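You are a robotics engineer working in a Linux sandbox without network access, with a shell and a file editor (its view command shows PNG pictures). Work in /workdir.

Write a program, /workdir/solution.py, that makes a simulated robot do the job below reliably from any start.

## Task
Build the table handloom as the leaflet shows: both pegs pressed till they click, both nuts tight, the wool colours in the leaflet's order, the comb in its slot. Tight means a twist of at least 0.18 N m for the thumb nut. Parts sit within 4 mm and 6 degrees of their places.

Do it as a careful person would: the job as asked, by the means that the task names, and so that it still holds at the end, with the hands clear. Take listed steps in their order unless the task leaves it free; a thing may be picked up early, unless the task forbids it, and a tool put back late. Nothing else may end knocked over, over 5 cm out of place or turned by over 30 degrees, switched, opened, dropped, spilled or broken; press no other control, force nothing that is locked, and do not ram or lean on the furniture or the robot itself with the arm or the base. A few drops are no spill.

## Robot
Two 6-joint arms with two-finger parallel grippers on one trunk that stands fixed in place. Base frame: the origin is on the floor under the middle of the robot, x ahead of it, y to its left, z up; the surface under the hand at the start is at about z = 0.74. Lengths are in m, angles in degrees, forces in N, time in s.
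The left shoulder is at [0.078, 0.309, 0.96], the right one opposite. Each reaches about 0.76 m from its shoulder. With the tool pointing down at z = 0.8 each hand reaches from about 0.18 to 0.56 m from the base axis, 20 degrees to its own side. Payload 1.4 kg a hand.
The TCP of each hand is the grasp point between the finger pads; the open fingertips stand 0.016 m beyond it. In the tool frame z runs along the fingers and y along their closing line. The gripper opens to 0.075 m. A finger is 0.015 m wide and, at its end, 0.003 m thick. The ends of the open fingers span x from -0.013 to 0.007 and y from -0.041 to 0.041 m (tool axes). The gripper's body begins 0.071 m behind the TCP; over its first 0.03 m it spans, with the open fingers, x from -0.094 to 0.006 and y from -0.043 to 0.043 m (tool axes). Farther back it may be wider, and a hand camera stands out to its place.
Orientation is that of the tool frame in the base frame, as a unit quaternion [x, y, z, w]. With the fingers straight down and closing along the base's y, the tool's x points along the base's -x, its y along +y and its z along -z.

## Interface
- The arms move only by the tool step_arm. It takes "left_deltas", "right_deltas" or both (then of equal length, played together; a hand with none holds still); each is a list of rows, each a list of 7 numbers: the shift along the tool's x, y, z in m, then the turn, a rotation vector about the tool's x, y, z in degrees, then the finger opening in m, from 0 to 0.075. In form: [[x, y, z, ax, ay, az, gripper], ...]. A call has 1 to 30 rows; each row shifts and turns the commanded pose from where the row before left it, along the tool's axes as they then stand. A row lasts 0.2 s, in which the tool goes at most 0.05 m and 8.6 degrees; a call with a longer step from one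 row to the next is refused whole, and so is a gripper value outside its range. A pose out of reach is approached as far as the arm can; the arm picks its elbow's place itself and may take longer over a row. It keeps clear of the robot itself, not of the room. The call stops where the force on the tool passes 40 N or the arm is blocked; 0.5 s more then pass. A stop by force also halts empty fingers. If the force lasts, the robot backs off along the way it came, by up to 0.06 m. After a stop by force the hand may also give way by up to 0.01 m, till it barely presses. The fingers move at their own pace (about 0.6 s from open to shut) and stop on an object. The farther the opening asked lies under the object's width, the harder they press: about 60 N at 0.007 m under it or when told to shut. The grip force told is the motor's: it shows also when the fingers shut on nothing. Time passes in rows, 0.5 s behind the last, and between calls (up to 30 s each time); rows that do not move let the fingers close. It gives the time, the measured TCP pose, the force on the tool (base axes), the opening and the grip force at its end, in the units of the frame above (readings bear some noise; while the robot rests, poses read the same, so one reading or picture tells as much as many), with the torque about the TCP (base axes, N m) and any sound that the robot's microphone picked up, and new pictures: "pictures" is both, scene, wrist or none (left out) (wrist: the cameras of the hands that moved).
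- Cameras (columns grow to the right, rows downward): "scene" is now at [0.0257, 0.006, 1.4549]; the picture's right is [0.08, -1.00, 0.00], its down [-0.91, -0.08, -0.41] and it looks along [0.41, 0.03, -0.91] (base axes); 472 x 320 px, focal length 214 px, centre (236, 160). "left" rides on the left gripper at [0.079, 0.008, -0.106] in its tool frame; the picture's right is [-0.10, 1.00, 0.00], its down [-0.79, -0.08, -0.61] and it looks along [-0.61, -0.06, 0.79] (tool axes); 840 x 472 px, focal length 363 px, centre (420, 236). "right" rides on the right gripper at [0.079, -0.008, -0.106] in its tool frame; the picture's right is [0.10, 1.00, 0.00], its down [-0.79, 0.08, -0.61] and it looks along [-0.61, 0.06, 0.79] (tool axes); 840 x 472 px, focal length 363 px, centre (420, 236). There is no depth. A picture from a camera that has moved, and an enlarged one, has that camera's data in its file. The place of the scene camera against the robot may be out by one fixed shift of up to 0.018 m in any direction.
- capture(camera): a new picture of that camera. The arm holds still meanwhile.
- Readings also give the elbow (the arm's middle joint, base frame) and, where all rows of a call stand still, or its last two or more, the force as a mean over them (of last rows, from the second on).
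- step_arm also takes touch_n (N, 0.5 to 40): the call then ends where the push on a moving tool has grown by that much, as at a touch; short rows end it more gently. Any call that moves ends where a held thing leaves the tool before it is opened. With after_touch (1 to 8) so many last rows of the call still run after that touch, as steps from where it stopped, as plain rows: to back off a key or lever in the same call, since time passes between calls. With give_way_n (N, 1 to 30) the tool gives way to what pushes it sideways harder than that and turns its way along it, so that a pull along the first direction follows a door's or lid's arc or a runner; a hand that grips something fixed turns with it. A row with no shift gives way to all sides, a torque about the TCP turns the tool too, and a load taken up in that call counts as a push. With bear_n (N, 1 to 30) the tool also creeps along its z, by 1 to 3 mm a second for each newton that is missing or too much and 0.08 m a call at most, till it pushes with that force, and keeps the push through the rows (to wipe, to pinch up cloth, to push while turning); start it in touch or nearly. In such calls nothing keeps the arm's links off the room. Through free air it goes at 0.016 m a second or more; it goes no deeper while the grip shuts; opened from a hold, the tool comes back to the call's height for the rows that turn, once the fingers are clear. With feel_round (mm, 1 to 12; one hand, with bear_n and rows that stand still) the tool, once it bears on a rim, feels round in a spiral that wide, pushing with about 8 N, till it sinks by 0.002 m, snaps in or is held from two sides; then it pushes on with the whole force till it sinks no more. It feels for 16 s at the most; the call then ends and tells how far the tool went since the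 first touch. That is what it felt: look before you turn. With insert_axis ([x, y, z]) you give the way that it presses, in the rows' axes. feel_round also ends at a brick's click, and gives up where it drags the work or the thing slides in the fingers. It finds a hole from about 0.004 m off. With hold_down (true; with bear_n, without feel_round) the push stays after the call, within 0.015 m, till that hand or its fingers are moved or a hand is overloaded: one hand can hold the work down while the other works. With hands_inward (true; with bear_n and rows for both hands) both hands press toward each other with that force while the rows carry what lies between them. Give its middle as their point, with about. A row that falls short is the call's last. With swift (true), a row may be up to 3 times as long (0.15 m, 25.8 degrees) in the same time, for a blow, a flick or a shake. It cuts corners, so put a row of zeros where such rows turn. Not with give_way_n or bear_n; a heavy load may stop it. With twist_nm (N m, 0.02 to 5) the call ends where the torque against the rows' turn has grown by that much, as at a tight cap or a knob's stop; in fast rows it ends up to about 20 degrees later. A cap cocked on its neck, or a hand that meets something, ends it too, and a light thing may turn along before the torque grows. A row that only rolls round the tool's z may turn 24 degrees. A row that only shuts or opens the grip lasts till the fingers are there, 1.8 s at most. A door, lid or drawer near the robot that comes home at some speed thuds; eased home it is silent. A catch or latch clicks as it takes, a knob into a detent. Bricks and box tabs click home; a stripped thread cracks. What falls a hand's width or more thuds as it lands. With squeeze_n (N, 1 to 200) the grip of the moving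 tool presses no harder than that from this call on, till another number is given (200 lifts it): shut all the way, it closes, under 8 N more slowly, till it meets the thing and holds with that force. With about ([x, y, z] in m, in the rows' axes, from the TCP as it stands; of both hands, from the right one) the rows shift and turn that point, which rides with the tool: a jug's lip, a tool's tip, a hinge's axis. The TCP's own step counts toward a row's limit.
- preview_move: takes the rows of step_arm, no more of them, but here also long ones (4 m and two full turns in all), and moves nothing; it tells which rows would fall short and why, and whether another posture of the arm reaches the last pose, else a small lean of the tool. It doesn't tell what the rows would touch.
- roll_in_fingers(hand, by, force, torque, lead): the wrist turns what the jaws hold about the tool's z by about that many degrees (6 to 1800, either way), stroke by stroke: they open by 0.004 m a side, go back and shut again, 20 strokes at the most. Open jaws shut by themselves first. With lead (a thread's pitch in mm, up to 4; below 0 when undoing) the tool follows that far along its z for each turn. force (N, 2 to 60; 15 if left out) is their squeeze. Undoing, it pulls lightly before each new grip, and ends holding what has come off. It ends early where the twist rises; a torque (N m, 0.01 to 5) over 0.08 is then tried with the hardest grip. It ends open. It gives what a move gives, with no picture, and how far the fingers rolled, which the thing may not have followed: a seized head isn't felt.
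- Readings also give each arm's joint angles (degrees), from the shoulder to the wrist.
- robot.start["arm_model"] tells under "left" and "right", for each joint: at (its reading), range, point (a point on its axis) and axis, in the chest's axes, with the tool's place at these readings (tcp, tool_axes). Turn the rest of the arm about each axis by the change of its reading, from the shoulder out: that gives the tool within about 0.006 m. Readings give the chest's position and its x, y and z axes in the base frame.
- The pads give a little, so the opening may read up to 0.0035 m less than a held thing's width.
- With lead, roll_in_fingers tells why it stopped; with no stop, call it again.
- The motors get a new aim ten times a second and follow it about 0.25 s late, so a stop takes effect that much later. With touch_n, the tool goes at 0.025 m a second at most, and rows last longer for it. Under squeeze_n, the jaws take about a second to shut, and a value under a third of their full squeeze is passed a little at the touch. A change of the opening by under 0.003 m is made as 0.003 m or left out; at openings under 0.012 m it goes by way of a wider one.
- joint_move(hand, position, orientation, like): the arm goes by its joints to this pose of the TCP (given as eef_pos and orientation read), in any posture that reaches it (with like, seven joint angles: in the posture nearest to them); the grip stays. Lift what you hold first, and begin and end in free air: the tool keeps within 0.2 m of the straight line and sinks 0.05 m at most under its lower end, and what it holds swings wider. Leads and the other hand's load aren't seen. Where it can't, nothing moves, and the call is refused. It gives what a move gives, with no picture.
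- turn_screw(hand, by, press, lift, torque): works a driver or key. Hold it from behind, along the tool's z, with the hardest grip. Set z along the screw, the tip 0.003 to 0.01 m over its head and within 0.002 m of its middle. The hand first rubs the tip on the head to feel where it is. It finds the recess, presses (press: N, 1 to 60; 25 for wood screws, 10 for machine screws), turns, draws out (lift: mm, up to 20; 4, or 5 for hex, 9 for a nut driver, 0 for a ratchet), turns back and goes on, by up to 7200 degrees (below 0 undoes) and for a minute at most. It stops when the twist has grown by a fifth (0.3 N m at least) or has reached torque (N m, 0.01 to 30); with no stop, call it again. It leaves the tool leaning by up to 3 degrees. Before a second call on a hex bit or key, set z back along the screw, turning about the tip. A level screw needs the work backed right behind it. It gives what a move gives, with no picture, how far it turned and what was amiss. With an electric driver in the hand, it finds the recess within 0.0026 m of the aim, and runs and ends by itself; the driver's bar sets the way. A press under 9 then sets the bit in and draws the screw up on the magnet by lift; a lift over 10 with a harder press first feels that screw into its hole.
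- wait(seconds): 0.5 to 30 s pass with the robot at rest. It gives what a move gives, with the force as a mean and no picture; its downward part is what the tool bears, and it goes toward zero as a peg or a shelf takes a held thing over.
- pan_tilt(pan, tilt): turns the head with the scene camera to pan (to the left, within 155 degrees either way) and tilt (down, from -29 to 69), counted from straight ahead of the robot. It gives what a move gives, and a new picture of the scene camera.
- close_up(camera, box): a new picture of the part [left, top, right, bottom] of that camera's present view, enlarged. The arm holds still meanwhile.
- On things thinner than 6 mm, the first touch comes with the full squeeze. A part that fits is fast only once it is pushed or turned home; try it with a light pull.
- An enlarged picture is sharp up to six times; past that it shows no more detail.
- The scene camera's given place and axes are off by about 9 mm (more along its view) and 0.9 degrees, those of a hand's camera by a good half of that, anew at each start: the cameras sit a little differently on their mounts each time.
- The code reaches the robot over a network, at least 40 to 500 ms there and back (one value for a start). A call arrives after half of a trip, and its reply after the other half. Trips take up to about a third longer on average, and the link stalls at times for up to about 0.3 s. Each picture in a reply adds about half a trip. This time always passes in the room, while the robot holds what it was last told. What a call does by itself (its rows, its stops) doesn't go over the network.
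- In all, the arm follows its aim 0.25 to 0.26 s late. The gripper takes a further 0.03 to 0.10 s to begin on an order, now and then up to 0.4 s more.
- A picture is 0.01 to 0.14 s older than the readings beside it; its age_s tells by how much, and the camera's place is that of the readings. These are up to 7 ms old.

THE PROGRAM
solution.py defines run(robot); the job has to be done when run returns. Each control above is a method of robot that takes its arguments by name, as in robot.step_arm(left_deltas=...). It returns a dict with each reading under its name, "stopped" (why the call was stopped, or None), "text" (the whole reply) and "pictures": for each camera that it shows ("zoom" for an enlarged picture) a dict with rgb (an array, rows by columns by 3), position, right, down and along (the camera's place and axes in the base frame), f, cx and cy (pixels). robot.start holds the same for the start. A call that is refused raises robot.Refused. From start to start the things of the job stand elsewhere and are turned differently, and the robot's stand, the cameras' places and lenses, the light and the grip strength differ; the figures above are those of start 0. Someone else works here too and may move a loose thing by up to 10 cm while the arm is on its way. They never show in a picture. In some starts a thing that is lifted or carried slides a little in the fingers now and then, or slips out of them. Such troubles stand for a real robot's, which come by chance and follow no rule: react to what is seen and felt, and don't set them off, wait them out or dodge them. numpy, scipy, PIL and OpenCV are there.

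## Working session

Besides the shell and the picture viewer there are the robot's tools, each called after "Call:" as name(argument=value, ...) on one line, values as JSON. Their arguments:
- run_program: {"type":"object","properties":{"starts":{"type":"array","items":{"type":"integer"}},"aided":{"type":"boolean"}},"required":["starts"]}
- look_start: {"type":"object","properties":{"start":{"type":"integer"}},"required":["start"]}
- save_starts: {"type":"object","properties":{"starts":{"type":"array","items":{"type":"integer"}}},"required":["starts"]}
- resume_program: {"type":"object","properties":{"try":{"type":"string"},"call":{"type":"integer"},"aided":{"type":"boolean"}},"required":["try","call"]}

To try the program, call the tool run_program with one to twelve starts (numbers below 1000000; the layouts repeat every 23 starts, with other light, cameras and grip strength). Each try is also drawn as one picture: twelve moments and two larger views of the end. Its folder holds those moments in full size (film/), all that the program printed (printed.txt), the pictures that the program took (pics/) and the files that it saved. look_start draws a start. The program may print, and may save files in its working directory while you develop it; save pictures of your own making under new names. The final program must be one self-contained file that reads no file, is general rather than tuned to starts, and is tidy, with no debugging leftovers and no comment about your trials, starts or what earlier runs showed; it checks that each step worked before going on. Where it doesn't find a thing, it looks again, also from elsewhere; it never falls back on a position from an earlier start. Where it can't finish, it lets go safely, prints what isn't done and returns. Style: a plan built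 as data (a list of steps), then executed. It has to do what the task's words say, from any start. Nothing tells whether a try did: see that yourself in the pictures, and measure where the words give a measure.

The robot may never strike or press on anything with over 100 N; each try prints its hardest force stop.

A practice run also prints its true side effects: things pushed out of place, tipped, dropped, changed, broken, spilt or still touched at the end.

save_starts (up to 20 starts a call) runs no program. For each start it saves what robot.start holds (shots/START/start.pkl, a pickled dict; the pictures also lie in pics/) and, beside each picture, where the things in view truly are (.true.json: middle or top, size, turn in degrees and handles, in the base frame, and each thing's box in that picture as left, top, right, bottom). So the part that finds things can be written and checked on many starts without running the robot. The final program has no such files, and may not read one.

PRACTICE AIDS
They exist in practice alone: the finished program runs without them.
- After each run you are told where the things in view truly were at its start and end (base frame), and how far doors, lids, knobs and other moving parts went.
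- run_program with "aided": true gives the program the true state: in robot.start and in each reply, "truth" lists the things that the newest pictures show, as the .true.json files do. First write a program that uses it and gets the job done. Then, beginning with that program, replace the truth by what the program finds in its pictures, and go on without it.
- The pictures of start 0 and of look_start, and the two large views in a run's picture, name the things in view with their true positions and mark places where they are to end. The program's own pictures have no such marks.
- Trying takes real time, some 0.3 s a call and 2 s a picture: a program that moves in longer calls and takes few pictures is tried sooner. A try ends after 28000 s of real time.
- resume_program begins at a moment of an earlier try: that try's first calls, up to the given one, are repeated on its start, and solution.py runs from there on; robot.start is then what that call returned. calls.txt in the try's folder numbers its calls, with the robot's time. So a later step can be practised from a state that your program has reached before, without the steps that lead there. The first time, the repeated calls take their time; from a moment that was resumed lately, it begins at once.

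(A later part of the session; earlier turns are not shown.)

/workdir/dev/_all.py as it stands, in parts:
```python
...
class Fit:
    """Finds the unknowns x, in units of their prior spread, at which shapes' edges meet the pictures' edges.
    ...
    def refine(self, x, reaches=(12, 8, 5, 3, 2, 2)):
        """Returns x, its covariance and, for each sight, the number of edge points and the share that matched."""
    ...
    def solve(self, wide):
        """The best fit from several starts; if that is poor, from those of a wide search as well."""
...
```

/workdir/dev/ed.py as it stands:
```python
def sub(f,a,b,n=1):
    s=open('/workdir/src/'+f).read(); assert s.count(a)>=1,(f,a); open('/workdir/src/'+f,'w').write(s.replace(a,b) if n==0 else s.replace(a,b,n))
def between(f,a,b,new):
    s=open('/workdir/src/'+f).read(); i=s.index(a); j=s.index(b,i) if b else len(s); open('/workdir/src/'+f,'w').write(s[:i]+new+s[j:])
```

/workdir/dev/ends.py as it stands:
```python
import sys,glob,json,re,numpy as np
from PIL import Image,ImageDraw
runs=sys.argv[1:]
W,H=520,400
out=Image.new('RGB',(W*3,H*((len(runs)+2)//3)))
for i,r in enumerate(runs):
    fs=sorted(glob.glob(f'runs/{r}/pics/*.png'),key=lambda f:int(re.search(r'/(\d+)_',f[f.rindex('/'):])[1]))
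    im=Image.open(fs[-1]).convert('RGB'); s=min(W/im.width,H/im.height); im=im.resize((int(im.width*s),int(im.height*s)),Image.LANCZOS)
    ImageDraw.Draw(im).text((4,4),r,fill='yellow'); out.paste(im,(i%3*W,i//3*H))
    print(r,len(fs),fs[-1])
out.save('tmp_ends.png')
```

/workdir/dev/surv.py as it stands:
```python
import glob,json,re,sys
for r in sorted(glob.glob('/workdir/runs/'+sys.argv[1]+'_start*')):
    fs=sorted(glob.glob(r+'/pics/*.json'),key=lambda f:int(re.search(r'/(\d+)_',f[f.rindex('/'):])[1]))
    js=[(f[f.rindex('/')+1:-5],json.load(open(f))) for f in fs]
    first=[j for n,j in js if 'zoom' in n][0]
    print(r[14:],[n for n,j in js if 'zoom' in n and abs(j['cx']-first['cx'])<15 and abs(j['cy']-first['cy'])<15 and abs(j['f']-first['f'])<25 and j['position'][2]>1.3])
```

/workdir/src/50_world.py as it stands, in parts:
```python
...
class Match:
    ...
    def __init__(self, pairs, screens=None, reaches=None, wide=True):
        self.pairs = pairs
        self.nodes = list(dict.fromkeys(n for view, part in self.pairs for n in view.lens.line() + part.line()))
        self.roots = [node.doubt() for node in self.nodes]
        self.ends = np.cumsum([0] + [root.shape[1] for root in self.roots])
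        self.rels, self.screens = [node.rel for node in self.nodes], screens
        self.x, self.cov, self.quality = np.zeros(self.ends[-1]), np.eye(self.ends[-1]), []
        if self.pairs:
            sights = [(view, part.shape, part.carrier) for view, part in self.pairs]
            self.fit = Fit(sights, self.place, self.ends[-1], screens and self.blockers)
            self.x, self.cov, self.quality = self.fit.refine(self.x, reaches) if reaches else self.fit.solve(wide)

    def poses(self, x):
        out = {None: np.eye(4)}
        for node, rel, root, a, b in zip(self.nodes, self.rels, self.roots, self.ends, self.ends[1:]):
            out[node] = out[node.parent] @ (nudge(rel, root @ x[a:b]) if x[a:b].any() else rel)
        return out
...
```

```bash
cd /workdir && sleep 5; tail -n 2 dev/mem.log; cat src/60_bench.py; cat src/55_survey.py
```

```text
12:05:53 avail=3547 oom=1 PID:0 
12:05:56 avail=3546 oom=1 PID:0 
# ---------------------------------------------------------------- the bench

class Obstacles:
    """What an arm has to keep clear of."""

    def __init__(self, entries):
        self.entries = entries
        self.middles = np.array([apply(T, shape.middle) for shape, T in entries])
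        self.radii = np.array([shape.radius for shape, _ in entries])

    def clearance(self, bodies, enough=.03, least=-1.):
        """How far the bodies are from all of them, told only between the least and what is enough."""
        room = enough
        for shape, T in bodies:
            apart = np.linalg.norm(self.middles - apply(T, shape.middle), axis=1) - self.radii - shape.radius
            for i in np.flatnonzero(apart < room):
                room = min(room, clearance(shape, T, *self.entries[i]))
                if room < least:
                    return room
        return room


class Route:
    """A search for a way by the joints: trees of free moves grow from both of its ends till they meet."""

    WEIGHTS = np.array([3, 3, 2.5, 1.3, 1.3, .8])

    def __init__(self, arm, goal, room, rng):
        self.kin, self.room, self.rng = arm.kin, room, rng
        self.margin, self.grace, self.barred = 0., 0., []
        self.poses = np.array([arm.T, goal])
        self.ends = self.kin.angles(np.array([arm.read, arm.reading_for(goal)]))
        self.rooms = np.array([room(T) for T in self.poses])
        self.offsets = [gap(self.kin.chain(q)[0], T) for q, T in zip(np.nan_to_num(self.ends), self.poses)]

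    def apart(self, a, b):
        return np.linalg.norm((np.asarray(a) - b) * self.WEIGHTS, axis=-1)

    def hand(self, q):
        shares = self.apart(self.ends[::-1], q) + 1e-9
        return nudge(self.kin.chain(q)[0], shares @ self.offsets / shares.sum())

    def steps(self, a, b):
        return np.linspace(a, b, int(self.apart(a, b) / .12) + 2)[1:]

    def clear(self, q):
        """Whether the arm has the margin of room at these angles. Near a tight end less will do, for the length of the grace."""
        if any(self.apart(q, bar) < min(.6, .7 * self.apart(self.ends, bar).min()) for bar in self.barred):
            return False
        T = self.hand(q)
        away = np.maximum(np.linalg.norm(self.poses[:, :3, 3] - T[:3, 3], axis=1) - self.grace, 0)
        needed = min(self.margin, *(self.rooms - .002 + .12 * away))
        return self.room(T, needed) >= needed

    def free(self, a, b):
        return all(self.clear(q) for q in self.rng.permutation(self.steps(a, b)))

    def grow(self, tree, target, most):
        """Extends the nearest branch toward the target by that many steps at most, and returns it."""
        branch = tree[np.argmin(self.apart([branch[-1] for branch in tree], target))]
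        for q in itertools.takewhile(self.clear, self.steps(branch[-1], target)[:most]):
            branch = branch + [q]
            tree.append(branch)
        return branch

    def target(self):
        """Angles somewhere beside the straight way, rather above it."""
        share, scatter = np.clip(self.rng.uniform(-.3, 1.3), 0, 1), self.rng.uniform(.02, .16)
        while True:
            T = self.kin.chain(self.ends[0] + share * (self.ends[1] - self.ends[0]))[0]
            T = nudge(T, scatter * self.rng.normal((-.3, 0, .6, 0, 0, 0), (1, 1, 1, 3, 3, 3)))
            if np.isfinite(self.kin.strain(T)):
                return self.kin.angles(T)
            share, scatter = self.rng.uniform(), self.rng.uniform(.02, .3)

    def shorten(self, way):
        for _ in range(40):
            i, j = np.sort(self.rng.integers(len(way), size=2))
            if self.apart(way[i:j], way[i + 1:j + 1]).sum() > self.apart(way[i], way[j]) + .05 and self.free(way[i], way[j]):
                way = np.vstack([way[:i + 1], self.steps(way[i], way[j]), way[j + 1:]])
        return way

    def find(self, margin, grace):
        self.margin, self.grace, trees = margin, grace, [[[q]] for q in self.ends]
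        if np.isnan(self.ends).any():
            return [self.poses[1]]
        if self.free(*self.ends):
            return [self.hand(q) for q in self.steps(*self.ends)]
        for nth in range(500):
            one = self.grow(trees[nth % 2], self.target(), 5)
            two = self.grow(trees[1 - nth % 2], one[-1], None)
            if self.apart(one[-1], two[-1]) < 1e-6:
                way = np.array(one[:-1] + two[::-1])[::-1 if nth % 2 else 1]
                return [self.hand(q) for q in self.shorten(way)[1:]]
        return None


class Bench:
    """The robot with its picture of the work: it looks, and it moves the hands clear of things."""

    TRUNK = (Shape().box((-.2, .08), (-.07, .07), (.5, 1.6), False).box((-.2, .167), (-.45, .45), (.5, .9), False)
             .box((0, .12), (.24, .36), (.9, 1), False).box((0, .12), (-.36, -.24), (.9, 1), False))
    LEAFLET = Shape().solid(corners((.70, .9), (-.36, .2), (TABLE,)) + corners((.76, .9), (-.36, .2), (1.1,)), False)

    def __init__(self, robot, kit):
        self.robot, self.rng = robot, np.random.default_rng(0)
        self.arms = [Arm(robot, side) for side in ('left', 'right')]
        self.parts = [Part(*entry) for entry in kit]
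        self.base = self.parts[0]
        self.head = self.survey = None
        self.edge = 0.   # how far ahead the table begins
        self.furniture = [(self.TRUNK, SAME), (self.LEAFLET, SAME)]

    def other(self, arm):
        return self.arms[arm is self.arms[0]]

    @property
    def known(self):
        return [part for part in self.parts if all(node.rel is not None for node in part.line())]

    @property
    def lost(self):
        return [part for part in self.parts if part.rel is None]

    # Looking

    def screens(self, lens):
        """What may stand between a camera and a part."""
        out = [(part, part.shape, SAME, .0005 if part.fitted else .001) for part in self.known]
        for arm in self.arms:
            own = lens.parent is arm
            out.append((arm, arm.gripper(camera=not own), SAME, .0008 if own else .003))
            out += [(arm, shape, inv(arm.T) @ T, 0) for shape, T in arm.limbs(arm.T)[:2 if own else 4]]
        return out

    def match(self, views, wanted=()):
        """Fits all known parts to the views; wanted ones that fit poorly are sought a little farther off."""
        pairs = [(view, part) for view in views for part in self.known if view.lens.shows(view, part)]
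        match = Match(pairs, self.screens)
        for part in wanted:
            (count, share), rel = match.share(part), part.rel
            if match.doubts(part) and match.seek(part):
                second = Match(pairs, self.screens)
                if second.share(part)[1] > share + .05 and np.prod(second.share(part)) > .9 * count * share:
                    match = second
                else:
                    part.rel = rel
        return match

    def look(self, views, *wanted, least=.5):
        """Fits what the views show. If the fit is sound and the wanted parts are among it, it is taken over and returned."""
        match = self.match(views, wanted)
        if match.merit > least and all(match.sees(part) for part in wanted):
            return match.accept()
        return None

    def take_stock(self):
        """Finds the parts on the table. They set the head's camera right, as they all lie level."""
        for arm in self.arms:
            self.travel(arm, arm.home)
        self.head = Lens(self.robot, 'scene', self.robot.pan_tilt(pan=0, tilt=58)['pictures']['scene'])
        self.survey = Survey(self.head)
        for part in self.parts:
            part.lose()
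        for part in self.parts:
            self.survey.find(part, self.known, self.screens)
        if self.base not in self.known:
            raise Trouble('the base is not to be seen')
        self.head.root = spread(5, .4)
        for part in self.known:
            part.put(None, part.T, (20, 20, .5), (.3, .3, 2), part.middle)
        Match([(self.survey.view, part) for part in self.known], None, (6, 4, 3, 2, 2, 2)).accept()
        for part in self.known:
            part.lay(part.T)
            part.sources = [part.foot]
        self.head.root = Node.root
        self.edge = self.survey.near_edge(self.base.middle[1])
        beside = min(part.middle[1] for part in self.known) - .09
        self.furniture[2:] = [(Shape().box((.3, .75), (beside - .3, beside), (TABLE, TABLE + .06), False), SAME)]

    def watch(self, arm, focus, eye, coming=()):
        """Sets the hand where its camera sees the focus from another side than that eye, clear of the other hand's poses to come."""
        other = self.other(arm)
        coming = list(coming) or [other.T]
        poses = [hand_pose(yaw, pitch, focus) @ shift(x, 0, -z) for yaw in range(-180, 180, 15) for pitch in range(-20, 80, 10)
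                 for x, z in ((0, .08), (-.03, .11), (0, .14), (0, .2), (.02, .26))]
        x, y, z = apply(inv(arm.T), focus)
        staying = [arm.T] * int(.05 < z < .27 and -.03 < x < .02 and abs(y) < .06)
        poses = np.array(staying + poses)
        eyes = (poses @ arm.lens.rel)[:, :3, 3]
        sights, distances = unit(eyes - focus), np.linalg.norm(eyes - focus, axis=1)
        costs = arm.strain(poses) + (sights @ unit(eye - focus)) ** 2 + 3 * (sights[:, 2] - .45) ** 2 + 3 * distances
        costs += .04 * np.nan_to_num(np.linalg.norm((arm.kin.angles(poses) - arm.kin.angles(arm.read)) * Route.WEIGHTS, axis=1))
        costs[:len(staying)] -= .3
        bodies = [body for T in coming for body in self.bodies(other, T, min(other.width + .02, .075))]
        obstacles, cloud = Obstacles(self.fixtures() + bodies), focus + np.array(corners((-.012, .012), (-.012, .012), (0, .015)))
        screens = self.fixtures() + [(other.gripper(), coming[-1])] + other.limbs(coming[-1])
        found = []
        for i in np.argsort(costs):
            if costs[i] >= min([9] + [cost + .2 for cost, _ in found]):
                break
            if self.room(arm, poses[i], obstacles, .02) >= .02:
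                hidden = np.zeros(len(cloud), bool)
                for shape, T in screens + arm.limbs(poses[i])[:2]:
                    hidden |= shape.hides(apply(inv(T), cloud), apply(inv(T), eyes[i]), -.001)
                found.append((costs[i] + 2 * hidden.mean(), i))
        for _, i in sorted(found)[:3]:
            path = self.route(arm, poses[i])
            if path:
                return self.check(arm, arm.follow(path))
        self.travel(arm, arm.home)

    def suits(self, part, T, tilt, views, whole):
        """Fits a lost part to the views, near that pose and within about that tilt of it: the merit and the pose."""
        pairs = [(view, part) for view in views]
        part.lay(T, 4 + tilt / 3, 6 + tilt / 3, tilt)
        part.leeway = part.root
        match = Match(pairs, self.screens, wide=False)
        if tilt > 10 and match.seek(part):
            match = Match(pairs, self.screens, wide=False)
        T = match.poses(match.x)[part]
        part.lose()
        shares = [share for view, (count, share) in zip(views, match.quality)
                  if count > .45 * len(part.shape.outline((inv(T) @ view.lens.T)[:3, 3])[0])]
        free = self.on_table(part, T) and all(clearance(part.shape, T, other.shape, other.T) > -.005 for other in self.known)
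        return np.mean(shares) - .004 * tilt if shares and free and not whole.belies(part, T) else 0, T

    def examine(self, part, poses):
        """Looks from near by whether the part lies in one of these poses, level or leaning, and notes the one that suits best."""
        part.lay(poses[0])
        focus = part.middle
        arm = self.arms[int(focus[1] < 0)]
        self.watch(arm, focus + UP * .01, self.head.T[:3, 3])
        views = [arm.lens.view(part.points, .06), self.head.view(part.points, .03)]
        part.lose()
        whole = Survey(arm.lens, arm.lens.view())
        self.look([whole.view, views[1]])
        for tilts in ((.4, 6, 16), (.4, 6)):
            merit, T = max((self.suits(part, T, tilt, views, whole) for T in poses for tilt in tilts), key=lambda fit: fit[0])
            poses = [T] + [nudge(T, np.r_[0, 0, 0, np.pi * axis], apply(T, part.shape.middle)) for axis in T[:3, :3].T]
        if merit > .8:
            part.lay(T, 3, 3, 1.5)

    def on_table(self, part, T):
        return self.edge < apply(T, part.shape.middle)[0] < self.LEAFLET.skin[:, 0].min()

    def find(self, survey):
        """Examines the likeliest places that the survey shows for the lost parts, which may lie any way or lean on something."""
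        leads = [(part, sum((way[:3] for way in survey.guesses(part, self.known, self.screens, leaning)), []))
                 for leaning in (False, True) for part in self.lost]
        for part, guesses in leads:
            poses = [T for merit, T, _ in sorted(guesses, key=lambda guess: -guess[0]) if merit > .3 and self.on_table(part, T)]
            for _ in range(3):
                if poses and part in self.lost:
                    near = [norm(apply(T, part.shape.middle) - apply(poses[0], part.shape.middle)) < .05 for T in poses]
                    self.examine(part, list(itertools.compress(poses, near))[:8])
                    poses = [T for T, tried in zip(poses, near) if not tried]

    def search(self):
        """With the hands out of the way, looks which parts have moved. Lost ones are sought from the head, then from the hands."""
        for arm in self.arms:
            self.travel(arm, arm.home)
        self.survey = Survey(self.head)
        match = self.match([self.survey.view])
        loose = [part for part in self.known if not part.fitted and part is not self.base]
        if match.misses(self.base, .55):
            if not self.survey.find(self.base, []):
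                raise Trouble('the base is not to be seen')
            match = self.match([self.survey.view]).accept()
        for part in loose:
            if match.misses(part, .55):
                part.lose()
        self.find(self.survey)
        middle = np.minimum(self.base.middle, (.4, np.inf, TABLE))
        for (x, y, pitch), arm in itertools.product(((.08, .2, 10), (-.03, .21, 0), (.03, .4, 5)), self.arms):
            lookout = hand_pose(0, pitch, middle + (x, y * arm.sign, .2))
            if self.lost and arm.strain(lookout) < np.inf:
                arm.opening = .075
                self.travel(arm, lookout)
                view = arm.lens.view()
                self.look([view])
                self.find(Survey(arm.lens, view))
                self.travel(arm, arm.home)

    def know_hand(self, arm):
        """Finds where the hand's camera sits from how it sees the fingers, then how far the hand is off its readings."""
        own = [part.middle for part in self.known if part.middle[1] * arm.sign > self.base.middle[1] * arm.sign + .15]
        y = np.mean(own, 0)[1] if own else .3 * arm.sign
        self.travel(arm, hand_pose(0, 10, (.4, y, .88)))
        view, fingers = arm.lens.view(), Part('fingers', shape=finger_outline(arm.width))
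        fingers.put(arm, arm.T, 0, 0)
        match = Match([(view, fingers)])
        if match.merit < .75:
            raise Trouble(f'the {arm.side} camera does not make out its fingers')
        match.accept()
        arm.lens.root = Node.root
        self.look([view], least=.7)
        x, y, _ = self.base.middle
        for z in (.87, .91, .95):
            self.travel(arm, hand_pose(-25 * arm.sign, 25, (min(x - .1, .46), y + .07 * arm.sign, z)))
            if self.look([arm.lens.view()], self.base, least=.7):
                return
        raise Missing(self.base)

    # Moving about

    def fixtures(self, *spared):
        """Shapes and poses of all that stands still."""
        return [(part.shape, part.T) for part in self.known if part not in spared and not part.carrier] + self.furniture

    @staticmethod
    def bodies(arm, T, width=None):
        """Shapes and poses of the hand at T, what it holds and its arm."""
        return [(arm.gripper(width), T)] + ([(arm.held.shape, T @ arm.held.rel)] if arm.held else []) + arm.limbs(T)[1:]

    def obstacles(self, arm):
        other = self.other(arm)
        return Obstacles(self.fixtures() + self.bodies(other, other.T) + other.limbs(other.T)[:1])

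    def room(self, arm, T, obstacles, least=-1.):
        """How much room the arm has at T on its way. What it holds has to stay over the table."""
        bodies = self.bodies(arm, T)
        height = min(apply(U, shape.skin)[:, 2].min() for shape, U in bodies) - TABLE - .02
        over_table = apply(T @ arm.held.rel, arm.held.shape.middle)[0] - self.edge - .03 if arm.held else np.inf
        own = [clearance(*bodies[0], *upper_arm) + .012 for upper_arm in arm.limbs(T)[:1]]
        return min(height, over_table, *own, obstacles.clearance(bodies, least=least))

    def route(self, arm, goal):
        """Poses on a free way to the goal that the robot says it can go, or None if there is none."""
        obstacles = self.obstacles(arm)
        route = Route(arm, goal, lambda T, least=-1.: self.room(arm, T, obstacles, least), self.rng)
        for _ in range(4):
            path = route.find(.022, 0) or route.find(.02, .05) or route.find(.012, .1)
            barred = arm.barred(path) if path else []
            if not barred:
                return path
            route.barred += list(arm.kin.angles(barred))
        return None

    def travel(self, arm, goal):
        if norm(gap(arm.T, goal) * (1, 1, 1, .2, .2, .2)) < .01:
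            return
        other = self.other(arm)
        idle = not (other.held or other.grasped) and norm(gap(other.T, other.home)[:3]) > .05
        crowded = idle and Obstacles(self.bodies(other, other.T)).clearance(self.bodies(arm, goal)) < .03
        path = None if crowded else self.route(arm, goal)
        if path is None and idle:
            other.follow(self.route(other, other.home) or [other.T])
            path = self.route(arm, goal)
        if path is None:
            raise Trouble(f'the {arm.side} hand has no free way')
        self.check(arm, arm.follow(path))

    @staticmethod
    def check(arm, reply):
        """Makes sure that a move ran to its end and that the hand still holds what it held."""
        if arm.held and not arm.holding:
            raise Missing(arm.held)
        if reply['stopped']:
            raise Trouble(f'the {arm.side} arm was stopped: {reply["stopped"]}')


# ---------------------------------------------------------------- finding parts

# For each kind: a point inside it that shows its colour, and the ways it may lie, the usual one first
# (its turn, and after how many degrees of yaw it looks the same again).
RESTS = {
    'base': ((0, 0, DECK), [(SAME, 360)]),
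    'upright': ((0, 0, .085), [(turn('x', 90), 360), (turn('x', -90), 360), (turn('y', 90), 360), (turn('y', -90), 360)]),
    'rail': ((0, 0, .007), [(SAME, 180), (turn('y', 90), 360), (turn('y', 118), 360)]),
    'beam': ((0, 0, 0), [(SAME, 180)]),
    'heddle': ((0, 0, 0), [(SAME, 180)]),
    'comb': ((0, 0, .06), [(turn('y', 90), 360)]),
    'nut': ((0, 0, .009), [(SAME, 0), (turn('x', 180), 0), (turn('x', 90), 360)]),
    'peg': ((0, 0, .015), [(SAME, 0), (turn('x', 90), 360)]),
    'bobbin': ((0, 0, .012), [(SAME, 0), (turn('x', 90), 180)]),
}
# How parts may lie with one end up on something.
LEANS = {
    'upright': [(turn('x', side + a), 360) for side in (90, -90) for a in (-26, -14, 14, 26)],
    'comb': [(turn('y', 90 + a), 360) for a in (-40, -22, 22, 40)],
    **{kind: [(turn('x', a), 360) for a in (11, 22, 35, 50, 65, 78)] for kind in ('rail', 'beam', 'heddle')},
    **{kind: [(turn('x', a), 360) for a in (25, 65, 115, 155)] for kind in SMALL},
}
HEAP = .018   # about how much higher a part lies on top of others
# Redness, blueness and brightness against the table cloth's (logarithms), in the light and in the shade.
WOOD, WALNUT = [(.32, -.19, .1), (.40, -.34, -.65)], [(.2, .11, .15), (.40, -.06, -.6)]
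TINTS = {
    'base': WALNUT, 'rail': WALNUT, 'comb': WALNUT, 'upright': WOOD, 'beam': WOOD, 'peg': WOOD,
    'heddle': [(.7, .08, -.6), (1.1, -.07, -1.5)], 'nut': [(.35, -.62, -.1), (.5, -.95, -.6)],
    'red': [(.8, .05, -.8), (1.3, .04, -1.9)], 'blue': [(-.03, .55, -.7), (-.05, .85, -1.7)],
    'cream': [(.19, -.05, .3), (.23, -.1, -.5)], 'green': [(-.3, -.25, -.3), (-.47, -.4, -1.2)],
    'yellow': [(.33, -.65, .1), (.4, -.92, -.7)], 'black': [(.12, .08, -1.), (.3, .08, -2.5)],
}
PAINTED = {'comb': (.04, .085), 'bobbin': (0, .018)}   # the heights between which a part shows its colour


def off_colour(tint, name):
    """How far tints lie from the range that this part shows."""
    weight = np.float32([1, 1, .12])
    a, b = np.float32(TINTS[name]) * weight
    along = np.clip((tint * weight - a) @ (b - a) / ((b - a) @ (b - a)), 0, 1)
    return np.linalg.norm(tint * weight - a - along[..., None] * (b - a), axis=-1) / (1 + norm(a[:2]) + 4 * max(0, -b[2] - .15))


class Survey:
    """Searches by colour and shape in a view: the given one, or else a sharp one of the whole work area."""

    AREA = (.24, .78), (-.66, .72)

    def __init__(self, lens, view=None):
        self.view = view or View(stitch([lens.picture(box) for box in self.tiles(lens)]))
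        self.view.lens = lens
        image = cv2.GaussianBlur(self.view.rgb.astype(np.float32), (0, 0), 1.2) + 2
        green = (image[..., 1] > image[..., 0] * 1.05) & (image[..., 1] > image[..., 2])
        image = np.log(image / np.median(image[green], 0).astype(np.float32))
        self.tints = np.dstack([image[..., 0] - image[..., 1], image[..., 2] - image[..., 1], image[..., 1]])

    def tiles(self, lens):
        frame = lens.frame
        uv = frame.pixel(apply(inv(lens.T), corners(*self.AREA, (TABLE,))))
        low, high = np.maximum(uv.min(0), 0), np.minimum(uv.max(0), frame.size)
        size = frame.size * frame.f / 720
        xs, ys = (np.linspace(a, b - s, int(np.ceil((b - a) / (s - 2)))) for a, b, s in zip(low, high, size))
        return [[float(v) for v in (x, y, x + size[0], y + size[1])] for y in ys for x in xs]

    def pixel(self, P):
        return self.view.pixel(apply(inv(self.view.lens.T), P))

    def cloth(self, P):
        """At which of the points the bare table cloth shows."""
        uv = self.pixel(P)
        red, blue, light = np.moveaxis(View.sample(self.tints, uv), -1, 0)
        return (np.abs(red) < .13) & (np.abs(blue) < .13) & (light > -1.3) & self.view.inside(uv)

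    def belies(self, part, T):
        """Whether a bobbin at T plainly shows other wool than this one has."""
        sight = unit(apply(inv(T), self.view.lens.T[:3, 3]) - part.shape.middle)
        points = [rot(UP * a) @ unit(sight * (1, 1, 0)) * .011 + UP * z for a in (-.6, 0, .6) for z in (.01, .018, .026)]
        uv = self.pixel(apply(T, points))
        wool = min(WOOLS, key=lambda name: np.median(off_colour(View.sample(self.tints, uv), name)))
        return part.kind == 'bobbin' and abs(sight[2]) < .9 and self.view.inside(uv).all() and wool != part.colour

    def grid(self, step, z):
        x, y = (np.arange(a, b, step) for a, b in self.AREA)
        return np.stack(np.broadcast_arrays(x[:, None], y[None], z), -1)

    def spots(self, part, paint, step, height, others, deck):
        """Places on the table and trays, or on a deck, where the part's colour shows at that height."""
        layer = self.grid(step, TABLE + (DECK if deck else 0))
        if not deck and part.kind != 'base':
            layer[cv2.blur(self.cloth(layer).astype(np.float32), (int(.06 / step),) * 2) < .4] += UP * TRAY
        uv = self.pixel(layer + UP * height)
        fits = (View.sample(paint, uv)[..., 0] > .3) & self.view.inside(uv)
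        found = layer[cv2.dilate(fits.astype(np.uint8), np.ones((3, 3))) > 0]
        if deck:
            found = found[(np.abs(apply(inv(deck.T), found)[:, :2]) < (.08, .135)).all(1)]
        for other in others:
            back = inv(other.T)
            found = found[~other.shape.hides(apply(back, found + UP * (height + .001)), (back @ self.view.lens.T)[:3, 3], 0)]
        return found

    def candidates(self, part, paint, rest, period, spots, count):
        """Poses at which the shape's edges and colour suit the picture best."""
        view, back, shape = self.view, inv(self.view.lens.T), FROM_AFAR[part.kind]
        low, high = PAINTED.get(part.kind, (-1, 1))
        flesh = np.random.default_rng(0).uniform(shape.skin.min(0), shape.skin.max(0), (600, 3))
        flesh = flesh[(shape.distance(flesh) < -.002) & (flesh[:, 2] > low) & (flesh[:, 2] < high)][:30]
        yaws = np.arange(0, period, min(12, np.degrees(.008 / shape.radius))) if period else [0]
        cells, found = np.floor(spots[:, :2] / .15) @ (1, 100), []
        for cell in np.unique(cells):
            here = spots[cells == cell]
            C = apply(back, here).astype(np.float32)[:, None]
            for yaw in yaws:
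                R = turn('z', yaw) @ rest
                seen = pose(back[:3, :3]) @ R
                colour = View.sample(paint, view.pixel(C + apply(seen, flesh).astype(np.float32))).mean((1, 2))
                good = np.flatnonzero(colour > .25)
                if len(good):
                    P, D, W = shape.outline(apply(inv(shift(*here.mean(0)) @ R), view.lens.T[:3, 3]))
                    chosen = np.linspace(0, len(P) - 1, min(len(P), 90)).astype(int)
                    P, D, W = apply(seen, P[chosen]), D[chosen] @ seen[:3, :3].T, W[chosen]
                    normal = image_normals(C.mean(0) + P, D)
                    score = view.edge_scores(view.pixel(C[good] + P), normal, 1.8) @ W / W.sum() + .5 * colour[good]
                    found += [(score[i], here[good[i]], R) for i in np.argsort(-score)[:6]]
        kept = []
        for score, spot, R in sorted(found, key=lambda f: -f[0]):
            if len(kept) < count and all(norm(spot - s) > .009 or norm(R - Q) > .5 for _, s, Q in kept):
                kept.append((score, spot, R))
        return [(score, shift(*spot) @ R) for score, spot, R in kept]

    def guesses(self, part, others, screens, leaning=False):
        """For each way in which the part may lie among the others, or else lean or lie on them, a list of merits, poses and matches."""
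        core, rests = RESTS[part.kind]
        paint = np.exp(-(off_colour(self.tints, part.colour) / .055) ** 2).astype(np.float32)
        if leaning:
            ways = [(None, 0, rest) for rest in LEANS[part.kind]] + [(None, HEAP, rest) for rest in rests]
        else:
            ways = itertools.product([None] + [other for other in others if other.kind == 'base'], [0], rests)
        for nth, (deck, lift, (R, period)) in enumerate(ways):
            x, y, z = apply(R, core)
            floor, found = apply(R, part.shape.skin)[:, 2].min() - lift, []
            spots = self.spots(part, paint, .003 if period else .002, z - floor, others, deck)
            for score, T in self.candidates(part, paint, shift(-x, -y, -floor) @ R, period, spots, 6):
                trial = Part(part.kind, shape=FROM_AFAR[part.kind])
                trial.put(None, T, (20, 20, 1.5 + 4 * leaning), (.4 + 5 * leaning, .4 + 5 * leaning, 4), apply(T, core))
                match = Match([(self.view, trial)], screens, (12, 9, 6, 4, 2, 2) if part.kind == 'base' else (6, 4, 3, 2))
                count, share = match.share(trial)
                T = match.poses(match.x)[trial]
                room = min([.03] + [clearance(part.shape, T, other.shape, other.T) for other in others])
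                if count > 25 and (abs(room) < .015 if leaning else room > -.004):
                    found.append((share + .5 * (score - .8) - .1 * (nth > 0 or leaning), T, match))
            yield sorted(found, key=lambda f: -f[0])

    def find(self, part, others, screens=None):
        """Looks for the part as it usually lies, and tells whether it was found."""
        for merit, T, match in next(self.guesses(part, others, screens))[:1]:
            if merit > .6:
                match.accept()
                part.lay(T)
                return True
        return False

    def near_edge(self, y):
        """How far ahead the table begins, about that far to the left."""
        grid = self.grid(.005, TABLE)
        grid = grid[:, np.abs(grid[0, :, 1] - y) < .15]
        return grid[np.argmax(self.cloth(grid).mean(1) > .4), 0, 0]
```

```bash
cd /workdir && cat src/10_math.py | head -30; cat src/40_arm.py; cat src/75_fitter.py
```

```text
"""Builds the table handloom.

The arms read their own pose only roughly, so every part is found, measured in the fingers and
steered home by fitting its edges to pictures. The work is a list of steps (PLAN) that run() carries out.
"""
import contextlib
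import itertools
import re

import cv2
import numpy as np
from scipy.spatial import ConvexHull
from scipy.spatial.transform import Rotation

TABLE = .74          # height of the table top; all poses are told in a frame that has it level there
TRAY = .006          # height of a tray's floor over the table
X, Y, UP = np.eye(3)
SAME = np.eye(4)


class Trouble(Exception):
    """A step did not come out as it should."""


class Missing(Trouble):
    """A part is not where it was believed to be."""

    def __init__(self, part):
        super().__init__(f'the {part.name} is not where it was')
        self.part = part
# ---------------------------------------------------------------- arms

def spin(axis, a):
    """Rotation matrices about one axis for an array of angles."""
    K, a = skew(np.eye(3)[axis]), np.asarray(a)[..., None, None]
    return np.eye(3) + np.sin(a) * K + (1 - np.cos(a)) * (K @ K)


def run_rows(robot, **arguments):
    """A call of step_arm in which a row that falls short counts as a stop."""
    reply = robot.step_arm(**arguments)
    short = None if reply['stopped'] else re.search(r'out of reach.*?row (\d+)(?:.*short by ([\d.]+) m)?.*', reply['text'])
    return dict(reply, short=short, stopped=reply['stopped'] or short and short[0])


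class Kinematics:
    """An arm's angles: swing, shoulder, elbow, wrist pitch, wrist yaw and roll."""

    AHEAD = np.array([[0, 0, 1], [0, 1, 0], [-1, 0, 0.]])   # the tool's axes with the hand level and pointing ahead

    def __init__(self, model, chest):
        point, axis = np.array(model['point']) + chest, np.array(model['axis'])
        tcp, tool = np.array(model['tcp']) + chest, np.array(model['tool_axes'])
        self.root = np.r_[point[0, :2], point[1, 2]]
        self.lead = norm(point[1] - self.root)
        self.upper, self.fore = norm(point[3] - point[1]), norm(point[4] - point[3])
        self.crook = np.radians(model['at'][3] - angle(point[3] - point[1], point[4] - point[3]))
        self.neck = norm(np.cross(point[5] - point[4], axis[5]))
        self.wrist = np.array([(point[6] - tcp) @ tool[0], 0, (point[5] - tcp) @ tool[2]])
        self.limits = np.radians(np.array(model['range'])[[0, 1, 3, 4, 5, 6]])
        self.limits[0] = np.sort(self.limits[0] * axis[0, 2])
        self.limits[4] -= np.pi / 2

    def angles(self, T):
        """The angles for a stack of poses; not a number where a pose is out of reach."""
        T = np.asarray(T)
        W = T[..., :3, :3] @ self.wrist + T[..., :3, 3] - self.root
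        swing = np.arctan2(W[..., 1], W[..., 0])
        R = spin(2, -swing) @ T[..., :3, :3] @ self.AHEAD.T
        dip, yaw = np.arctan2(-R[..., 2, 0], R[..., 0, 0]), np.arcsin(np.clip(R[..., 1, 0], -1, 1))
        roll = np.arctan2(-R[..., 1, 2], R[..., 1, 1])
        out = np.hypot(W[..., 0], W[..., 1]) - self.lead - self.neck * np.cos(dip)
        high = W[..., 2] + self.neck * np.sin(dip)
        c = (out ** 2 + high ** 2 - self.upper ** 2 - self.fore ** 2) / (2 * self.upper * self.fore)
        bend = np.arccos(np.where(np.abs(c) < 1, c, np.nan))
        shoulder = np.arctan2(out, high) - np.arctan2(self.fore * np.sin(bend), self.upper + self.fore * c)
        elbow = bend + self.crook
        return np.stack([swing, shoulder, elbow, dip + np.pi / 2 - shoulder - elbow, yaw, roll], -1)

    def chain(self, q):
        """The tool's pose, and a point on and the direction of each joint's axis."""
        S = rot(UP * q[0])
        ahead, side = S[:, 0], S[:, 1]
        lean = lambda a: ahead * np.sin(a) + UP * np.cos(a)
        dip = q[1] + q[2] + q[3] - np.pi / 2
        shoulder = self.root + self.lead * ahead
        elbow = shoulder + self.upper * lean(q[1])
        neck = elbow + self.fore * lean(q[1] + q[2] - self.crook)
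        wrist = neck + self.neck * lean(dip + np.pi / 2)
        R = S @ rot((0, dip, 0)) @ rot((0, 0, q[4])) @ rot((q[5], 0, 0)) @ self.AHEAD
        points = np.array([self.root, shoulder, elbow, neck, wrist, wrist])
        return pose(R, wrist - R @ self.wrist), points, np.array([UP, side, side, side, lean(dip), R[:, 2]])

    def strain(self, T):
        """How awkward poses are: nought well inside the joints' ranges, endless outside them."""
        q = self.angles(T)
        room = np.degrees(np.minimum(q - self.limits[:, 0], self.limits[:, 1] - q))
        room[..., 2] = np.minimum(room[..., 2], np.degrees(q[..., 2] - self.crook) - 20)
        cost = (np.clip(1 - room / (30, 25, 35, 16, 35, 25), 0, None) ** 2).sum(-1)
        return np.where((room > 4).all(-1), cost, np.inf)


class Arm(Node):
    """One arm: its moves, and a running estimate of how far its hand truly is from its readings."""

    # spreads of the joints' offsets, of a shift and turn of the whole arm, and of the part that changes as it moves
    SPREAD = np.r_[np.radians([1, 1.2, 1.5, 2.5, 2.5, 2.5]), [.016] * 3, np.radians([1] * 3), [.0035] * 3, np.radians([.7] * 3)]
    STIFFNESS = np.array([70, 60, 60, 10, 10, 10])   # of the joints, in N m for each radian
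    LIMB = Shape().box((-.04, .04), (-.04, .04), (-.13, .13), False)
    JOINT = Shape().box((-.04, .04), (-.04, .04), (-.04, .04), False)
    WRIST = Shape().box((-.04, .04), (-.04, .04), (-.04, .04), False).box((-.055, .02), (-.035, .035), (.04, .115), False)

    def __init__(self, robot, side):
        self.robot, self.side, self.sign = robot, side, 1 if side == 'left' else -1
        self.kin = Kinematics(robot.start['arm_model'][side], np.array(robot.start['chest position']))
        self.bias, self.cov = np.zeros(18), np.diag(self.SPREAD ** 2)
        self.read, self.shapes = None, {}
        self.held, self.grasped = None, 0.   # the part in the fingers, and their opening when they had shut on it
        self.exit = []                       # the poses to back out through, should the work in hand fail
        self.note(robot.start)
        self.opening, self.aim = min(self.width, .075), self.read
        self.lens = Lens(robot, side, robot.start['pictures'][side], self)
        self.home = hand_pose(0, 0, (.19, self.sign * .53, .97))

    # What the arm knows of itself

    def note(self, reply):
        if self.side + '_eef_pos' not in reply:
            return
        read = pose(Rotation.from_quat(reply[self.side + '_orientation']).as_matrix(), reply[self.side + '_eef_pos'])
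        if self.read is not None:
            keep = self.kept(read)
            fade = np.r_[np.ones(12), np.full(6, keep)]
            self.bias = self.bias * fade
            self.cov = self.cov * np.outer(fade, fade) + np.diag((1 - fade ** 2) * self.SPREAD ** 2)
        self.read, self.width = read, reply[self.side + '_gripper_width']
        self.force, self.torque = (np.array(reply[self.side + key]) for key in ('_ft_force', '_torque'))

    def kept(self, read):
        e = gap(self.read, read)
        return np.exp(-norm(e[:3]) / .15 - norm(e[3:]) / 1.)

    def basis(self, read):
        """How the hand's error at these readings follows from the bias."""
        q = self.kin.angles(read)
        _, points, axes = self.kin.chain(np.nan_to_num(q, nan=.5))
        joints = np.vstack([np.cross(axes, read[:3, 3] - points).T, axes.T])
        whole = np.eye(6)
        whole[:3, 3:] = -skew(read[:3, 3] - (.45, 0, .85))
        return np.hstack([joints, whole, np.eye(6)])

    @property
    def rel(self):
        """Where the hand is believed to be."""
        return nudge(self.read, self.basis(self.read) @ self.bias)

    @property
    def holding(self):
        return self.width > min(self.grasped - .004, .012)

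    def reading_for(self, T):
        read = T
        for _ in range(2):
            read = nudge(T, -self.basis(read) @ (self.bias * np.r_[np.ones(12), np.full(6, self.kept(read))]))
        return read

    def doubt(self):
        """A square root of the covariance of the hand's pose."""
        B = self.basis(self.read)
        return np.linalg.cholesky(B @ self.cov @ B.T + np.diag([.0012 ** 2] * 3 + [.003 ** 2] * 3))

    def learn(self, root, x, cov):
        """Takes in that the hand was seen off by root @ x, with that covariance of x."""
        B = self.basis(self.read)
        self.cov[12:, 12:] += np.diag([.0012 ** 2] * 3 + [.003 ** 2] * 3)
        prior = root @ root.T
        gain = self.cov @ B.T @ np.linalg.inv(prior)
        self.bias = self.bias + gain @ root @ x
        self.cov = self.cov - gain @ (prior - root @ cov @ root.T) @ gain.T

    def strain(self, T):
        """How awkward true poses of the hand are."""
        error = self.basis(self.read) @ (self.bias * np.r_[np.ones(12), np.zeros(6)])
        read = np.array(T)
        read[..., :3, :3] = rot(-error[3:]) @ read[..., :3, :3]
        read[..., :3, 3] -= error[:3]
        return self.kin.strain(read)

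    def gripper(self, width=None, camera=True):
        key = round(self.width if width is None else width, 3), camera
        if key not in self.shapes:
            self.shapes[key] = gripper_shape(*key)
        return self.shapes[key]

    def limbs(self, T):
        """Boxes round the upper arm, the forearm and the wrist."""
        q = self.kin.angles(T)
        if np.isnan(q).any():
            return []
        _, p, axes = self.kin.chain(q)
        out = []
        for a, b in ((p[1], p[2]), (p[2], p[3])):
            z = unit(b - a)
            out.append((self.LIMB, pose(np.c_[np.cross(axes[1], z), axes[1], z], (a + b) / 2)))
        R = np.c_[np.cross(axes[3], axes[4]), axes[3], axes[4]]
        return out + [(self.JOINT, pose(R, p[3])), (self.WRIST, pose(R, p[4]))]

    # Moves

    def row(self, A, B):
        D = inv(A) @ B
        return [float(v) for v in (*D[:3, 3], *np.degrees(rotvec(D[:3, :3])), self.opening)]

    def barred(self, poses):
        """The readings that the robot would fall short of on its way through these true poses."""
        reads = [self.reading_for(T) for T in poses[::len(poses) // -30][::-1]]
        reply = self.robot.preview_move(**{self.side + '_deltas': list(map(self.row, [self.aim] + reads, reads))})
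        short = re.search(r'fall short: row (\d+)', reply['text'])
        return [reads[int(short[1]) - 1]] if short else []

    def rows(self, reads, step=.035, degrees=7.):
        """The rows that take the command through these readings."""
        out = []
        for target in reads:
            for T in between(self.aim, target, step, degrees):
                out.append(self.row(self.aim, T))
                self.aim = T
        return out

    def still(self, count=1):
        return [[0.] * 6 + [float(self.opening)]] * count

    def send(self, rows, free=False, **options):
        """Plays the rows. Where one falls short, the command stays as far as it has got, and may still press."""
        for i in range(0, len(rows), 30):
            reply = run_rows(self.robot, **{self.side + '_deltas': rows[i:i + 30]}, **options)
            if reply['stopped']:
                break
        aim, short = self.aim, reply['short']
        self.after(reply, free)
        if short and short[2] and not free:
            for row in rows[i + int(short[1]):][::-1]:
                aim = aim @ inv(pose(rot(np.radians(row[3:6])), row[:3]))
            e = gap(aim, self.read)
            self.aim = nudge(aim, e * min(1, float(short[2]) / (norm(e[:3]) + 1e-6)))
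        return reply

    def after(self, reply, free=False):
        """Takes in a reply. The aim is where the hand would rest if nothing touched it."""
        self.note(reply)
        e = gap(self.aim, self.read)
        self.aim = self.read if reply['stopped'] else nudge(self.aim, e * (.6 if norm(e[:3]) < .004 else .9) * free)

    def follow(self, poses, step=.035, degrees=7., free=True, **options):
        """Moves the hand through these true poses."""
        return self.send(self.rows([self.reading_for(T) for T in poses], step, degrees), free, **options)

    def settle(self, T, within=.001, tries=4, point=SAME):
        """Brings the hand to T, making up for what it trails behind its command. What counts is a point that it carries."""
        for _ in range(tries):
            reply = self.follow([T], .012, 3.)
            e = gap(self.T @ point, T @ point)
            if reply['stopped'] or norm(e[:2]) < within and abs(e[2]) < 2.5 * within:
                break
        return reply

    def pressing(self, T, point, force):
        """The command with which the hand, held at T by what it touches, presses at that point with that force and no twist."""
        read = self.reading_for(T)
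        q = self.kin.angles(read)
        rest, points, axes = self.kin.chain(q)
        pushed = self.kin.chain(q + np.cross(axes, point - T[:3, 3] + read[:3, 3] - points) @ force / self.STIFFNESS)[0]
        return read if np.isnan(q).any() else nudge(read, gap(rest, pushed))

    def press(self, T, point, forces, step=.008):
        """Presses with a force, or with several in turn. A row that falls short only makes the push weaker."""
        reply = self.send(self.rows([self.pressing(T, point, force) for force in np.reshape(forces, (-1, 3))], step, 2.) + self.still(2))
        return dict(reply, stopped=None) if reply['short'] else reply

    def grip(self, opening, **options):
        self.opening = opening
        return self.send(self.still(3), **options)


# ---------------------------------------------------------------- steering parts home

class Fitter(Hands):
    """Steers a held part into its place by sight: its own hand's camera, the other hand's and the head's."""

    def __init__(self, robot, kit):
        super().__init__(robot, kit)
        self.placed = {}    # the fitted parts, by the names of their places
        self.job = None     # the part that is on its way in, its goal and the name of its place
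        self.focus = None   # the point that the cameras attend to

    def views(self, part):
        near = [arm for arm in self.arms if norm(arm.T[:3, 3] - self.focus) < .3]
        return [arm.lens.view(self.focus[None], .1) for arm in near] + [self.head.view(np.vstack([part.points, self.focus]))]

    def offset(self, part, goal):
        """Looks, and tells how far the part is from its goal."""
        match = self.look(self.views(part), part)
        if not match:
            raise Missing(part)
        counts, shares = np.transpose([match.share(p) for p in (self.base, *self.placed.values())])
        if counts @ shares < max(15, .5 * counts.sum()):
            raise Missing(self.base)
        return gap(goal(), part.T)

    def align(self, part, goal, way, within=.0006, tries=3):
        """Steers the held part to its goal, shifted by the way."""
        for nth in range(tries + 1):
            e = self.offset(part, goal) - np.r_[way, 0, 0, 0]
            if nth == tries or norm(e[:2]) < 1.4 * within and abs(e[2]) < 3 * within and norm(e[3:]) < 20 * within:
                break
            hand = shift(*way) @ goal() @ inv(part.rel)
            if np.isinf(part.carrier.strain(hand)):
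                raise Trouble(f'the {part.name} sits askew in the fingers')
            self.check(part.carrier, part.carrier.settle(hand, within, 6, part.rel))
        if norm(e[:3]) > .006:
            raise Trouble(f'the {part.name} cannot be brought over its place')

    def enter(self, part, goal, rim, depth):
        """Lowers the held part by that depth past the rim. Where it lands on the rim, it is eased across to the hole."""
        arm, trim = part.carrier, np.zeros(6)
        self.check(arm, arm.follow([shift(z=rim - depth) @ goal() @ inv(part.rel)], .002, 1., free=False))
        for force in np.minimum(.6 * np.arange(1, 10), 3):
            e = self.offset(part, goal)
            if e[2] < rim - .6 * depth:
                return True
            if norm(e[:2]) > .005:
                break
            trim -= e * (1, 1, 0, .5, .5, .5)
            T = shift(z=e[2] - .002) @ goal()
            self.check(arm, arm.press(nudge(T, trim) @ inv(part.rel), T[:3, 3], -UP * force, .004))
        self.check(arm, arm.follow([shift(z=rim + .008) @ goal() @ inv(part.rel)], .006, 2., free=False))
        return False

    def insert(self, part, goal, rim, depth=.005):
        self.align(part, goal, UP * (rim + .008), .0015, 1)
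        for _ in range(4):
            self.align(part, goal, UP * (rim + .003))
            if self.enter(part, goal, rim, depth):
                return
        raise Trouble(f'the {part.name} does not go in')

    def work_in(self, part, goal, rim):
        """Lowers the held part on to a rim that is too close a fit to be steered past, and sways it there till it sinks."""
        arm, phase = part.carrier, np.arange(1, 25) * np.pi / 6
        sway = np.c_[1.4 * np.sin(phase), .8 * np.sin(phase / 2 + .5) * np.sin(phase / 4), -np.ones(24)] @ self.base.T[:3, :3].T
        self.check(arm, arm.follow([goal() @ inv(part.rel)], .004, 1., free=False))
        for force in (1.3, 1.8, 2.4, 2.8, 3.2, 3.2):
            height = self.offset(part, goal)[2]
            if height < rim / 2:
                break
            T = shift(z=min(height, rim) - .002) @ goal()
            self.check(arm, arm.press(T @ inv(part.rel), T[:3, 3], force * sway, .004))

    def lower(self, part, goal, forces, click=False, slack=.002):
        """Brings the held part down to its goal, pressing with these forces in turn till it is there, or till it clicks.

        It may stay short of it by the slack, from where it slides home by itself.
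        """
        arm = part.carrier
        self.check(arm, arm.follow([goal() @ inv(part.rel)], .004, 1., free=False))
        for force in forces:
            reply = arm.press(shift(z=gap(goal(), part.T)[2]) @ goal() @ inv(part.rel), part.T[:3, 3], -UP * force)
            if click and re.search('heard.*(snap|click)', reply['text']):
                short = 0
                break
            self.check(arm, reply)
            short = self.offset(part, goal)[2]
            if short < .0013 and not click:
                break
        self.check(arm, arm.follow([arm.T], .01, 2., free=False))
        if short > slack:
            raise Trouble(f'the {part.name} does not go home')

    def loose(self, kind, colour=None):
        """The part of that kind to be fitted next."""
        parts = [part for part in self.parts if part.kind == kind and not part.fitted and colour in (None, part.colour)]
        seen = [part for part in parts if part in self.known]
        if not seen:
            raise Missing(parts[0])
        return min(seen, key=lambda part: (not part.carrier, norm(part.middle - self.base.middle)))

    @contextlib.contextmanager
    def placing(self, name, part, place, way, upright=1., focus=(0, 0, 0), drop=0.):
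        """Fetches the part, carries it to the start of its way in and sets the other hand to watch.

        Yields the part's goal. Once the caller has seated it there, lets go; it may then slide down by the drop.
        """
        alike, way = ALIKE[part.kind], [shift(*self.base.T[:3, :3] @ w) for w in way]
        station = Station(self, part, [shift(z=drop) @ place() @ T for T in alike], way, .012, upright)
        turned = alike[self.fetch(part, station)]
        arm, goal = part.carrier, lambda: shift(z=drop) @ place() @ turned
        coming = [W @ goal() @ inv(part.rel) for W in [*way, SAME]]
        self.job = part, lambda: place() @ turned, name
        self.focus = apply(way[-1] @ shift(z=drop) @ place(), np.multiply(focus, (1, -arm.sign, 1)))
        self.travel(arm, shift(z=.005) @ coming[0])
        self.watch(self.other(arm), self.focus, (coming[-1] @ arm.lens.rel)[:3, 3], [coming[-1] @ shift(z=-BACK)] + coming)
        try:
            yield goal
        except Trouble:
            offset = gap(goal(), part.T)[:2]
            nearest = np.argmin([norm(W[:2, 3] - offset) for W in way])
            arm.exit = [T for T in (W @ goal() @ inv(part.rel) for W in way[nearest::-1]) if np.isfinite(arm.strain(T))]
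            raise
        part.put(self.base, shift(z=-drop) @ part.T, 1, 1)
        self.let_go(arm, part)
        if not self.confirm():
            raise Trouble(f'the {part.name} has not stayed in its place')

    def over_goal(self, part, goal, _):
        """Whether the part was last known to be where it may have come to sit at its goal."""
        return part in self.lost or norm(gap(goal(), part.T)[:2]) < .025

    def confirm(self):
        """Looks for the part of the job at its goal. If it sits there, it counts as fitted from now on."""
        part, goal, name = self.job
        rod = part.kind in ('beam', 'heddle')
        part.put(self.base, goal(), 1, (.6, 6 if rod else .6, .6))
        part.leeway = spread((1.5, 1.5, 5), (2, 15 if rod else 2, 1))
        if not self.look(self.views(part), part):
            part.lose()
            return False
        e = gap(goal(), part.T)
        if norm(e[:3]) > .0037 or norm(e[3:] - rod * (e[3:] @ part.T[:3, 1]) * part.T[:3, 1]) > .07:
            return False
        part.put(self.base, part.T, *SETTLED.get(part.kind, (0, 0)))
        part.fitted, self.placed[name], self.job = True, part, None
        return True
```

```bash
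cd /workdir && python - <<'E'
exec(open('/workdir/dev/ed.py').read())
sub('50_world.py','''        if self.pairs:
            sights = [(view, part.shape, part.carrier) for view, part in self.pairs]
            self.fit = Fit(sights, self.place, self.ends[-1], screens and self.blockers)
            self.x, self.cov, self.quality = self.fit.refine(self.x, reaches) if reaches else self.fit.solve(wide)
''','''        if self.pairs:
            self.x, self.cov, self.quality = self.fit.refine(self.x, reaches) if reaches else self.fit.solve(wide)

    @property
    def fit(self):
        """Made anew for each use, since a kept one would refer back to the match and hold its pictures in memory."""
        sights = [(view, part.shape, part.carrier) for view, part in self.pairs]
        return Fit(sights, self.place, self.ends[-1], self.screens and self.blockers)
''')
E
cat src/35_node.py; timeout 550 python dev/mem2.py; python dev/ends.py 064_start94316 064_start20999 064_start408735 064_start6906 064_start51127 065_start713007 065_start17872; python dev/surv.py 064;  python dev/surv.py 065
```

```text
# ---------------------------------------------------------------- what is where

def spread(mm, degrees, lever=(0, 0, 0)):
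    """A square root of a pose's covariance; the turns are about a point that lies the lever behind its origin."""
    M = np.eye(6)
    M[:3, 3:] = -skew(lever)
    sizes = np.r_[np.ones(3) * mm / 1000, np.radians(np.ones(3) * degrees)]
    return (M * sizes)[:, sizes > 0]


class Node:
    """Something with a pose (rel) on a parent, or in the room if it has none, and a doubt about that pose."""

    parent, rel, root = None, None, np.zeros((6, 0))

    @property
    def T(self):
        return self.rel if self.parent is None else self.parent.T @ self.rel

    def line(self):
        return (self.parent.line() if self.parent else []) + [self]

    def doubt(self):
        return self.root

    def learn(self, root, x, cov):
        self.rel = nudge(self.rel, root @ x)


(320, 472, 3) [137, 156, 150, 150, 150, 150, 150, 150, 150, 150, 150, 150, 150, 150, 150, 150, 150, 150, 150, 150, 150, 150, 150, 150, 150, 150, 150, 150, 150, 150, 150, 150, 150, 150, 150, 150, 150, 150, 150, 150]
alive 6
after gc 150 6
064_start94316 569 runs/064_start94316/pics/1505_zoom.png
064_start20999 581 runs/064_start20999/pics/1493_zoom.png
064_start408735 589 runs/064_start408735/pics/1500_zoom.png
064_start6906 645 runs/064_start6906/pics/1626_zoom.png
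064_start51127 581 runs/064_start51127/pics/1498_zoom.png
065_start713007 542 runs/065_start713007/pics/1399_zoom.png
065_start17872 608 runs/065_start17872/pics/1537_zoom.png
064_start20999 ['007_zoom', '1371_zoom']
064_start408735 ['008_zoom']
064_start51127 ['008_zoom']
064_start6906 ['007_zoom', '497_zoom']
064_start713007 ['008_zoom']
064_start94316 ['008_zoom']
065_start17872 ['007_zoom', '177_zoom']
065_start713007 ['008_zoom']
```

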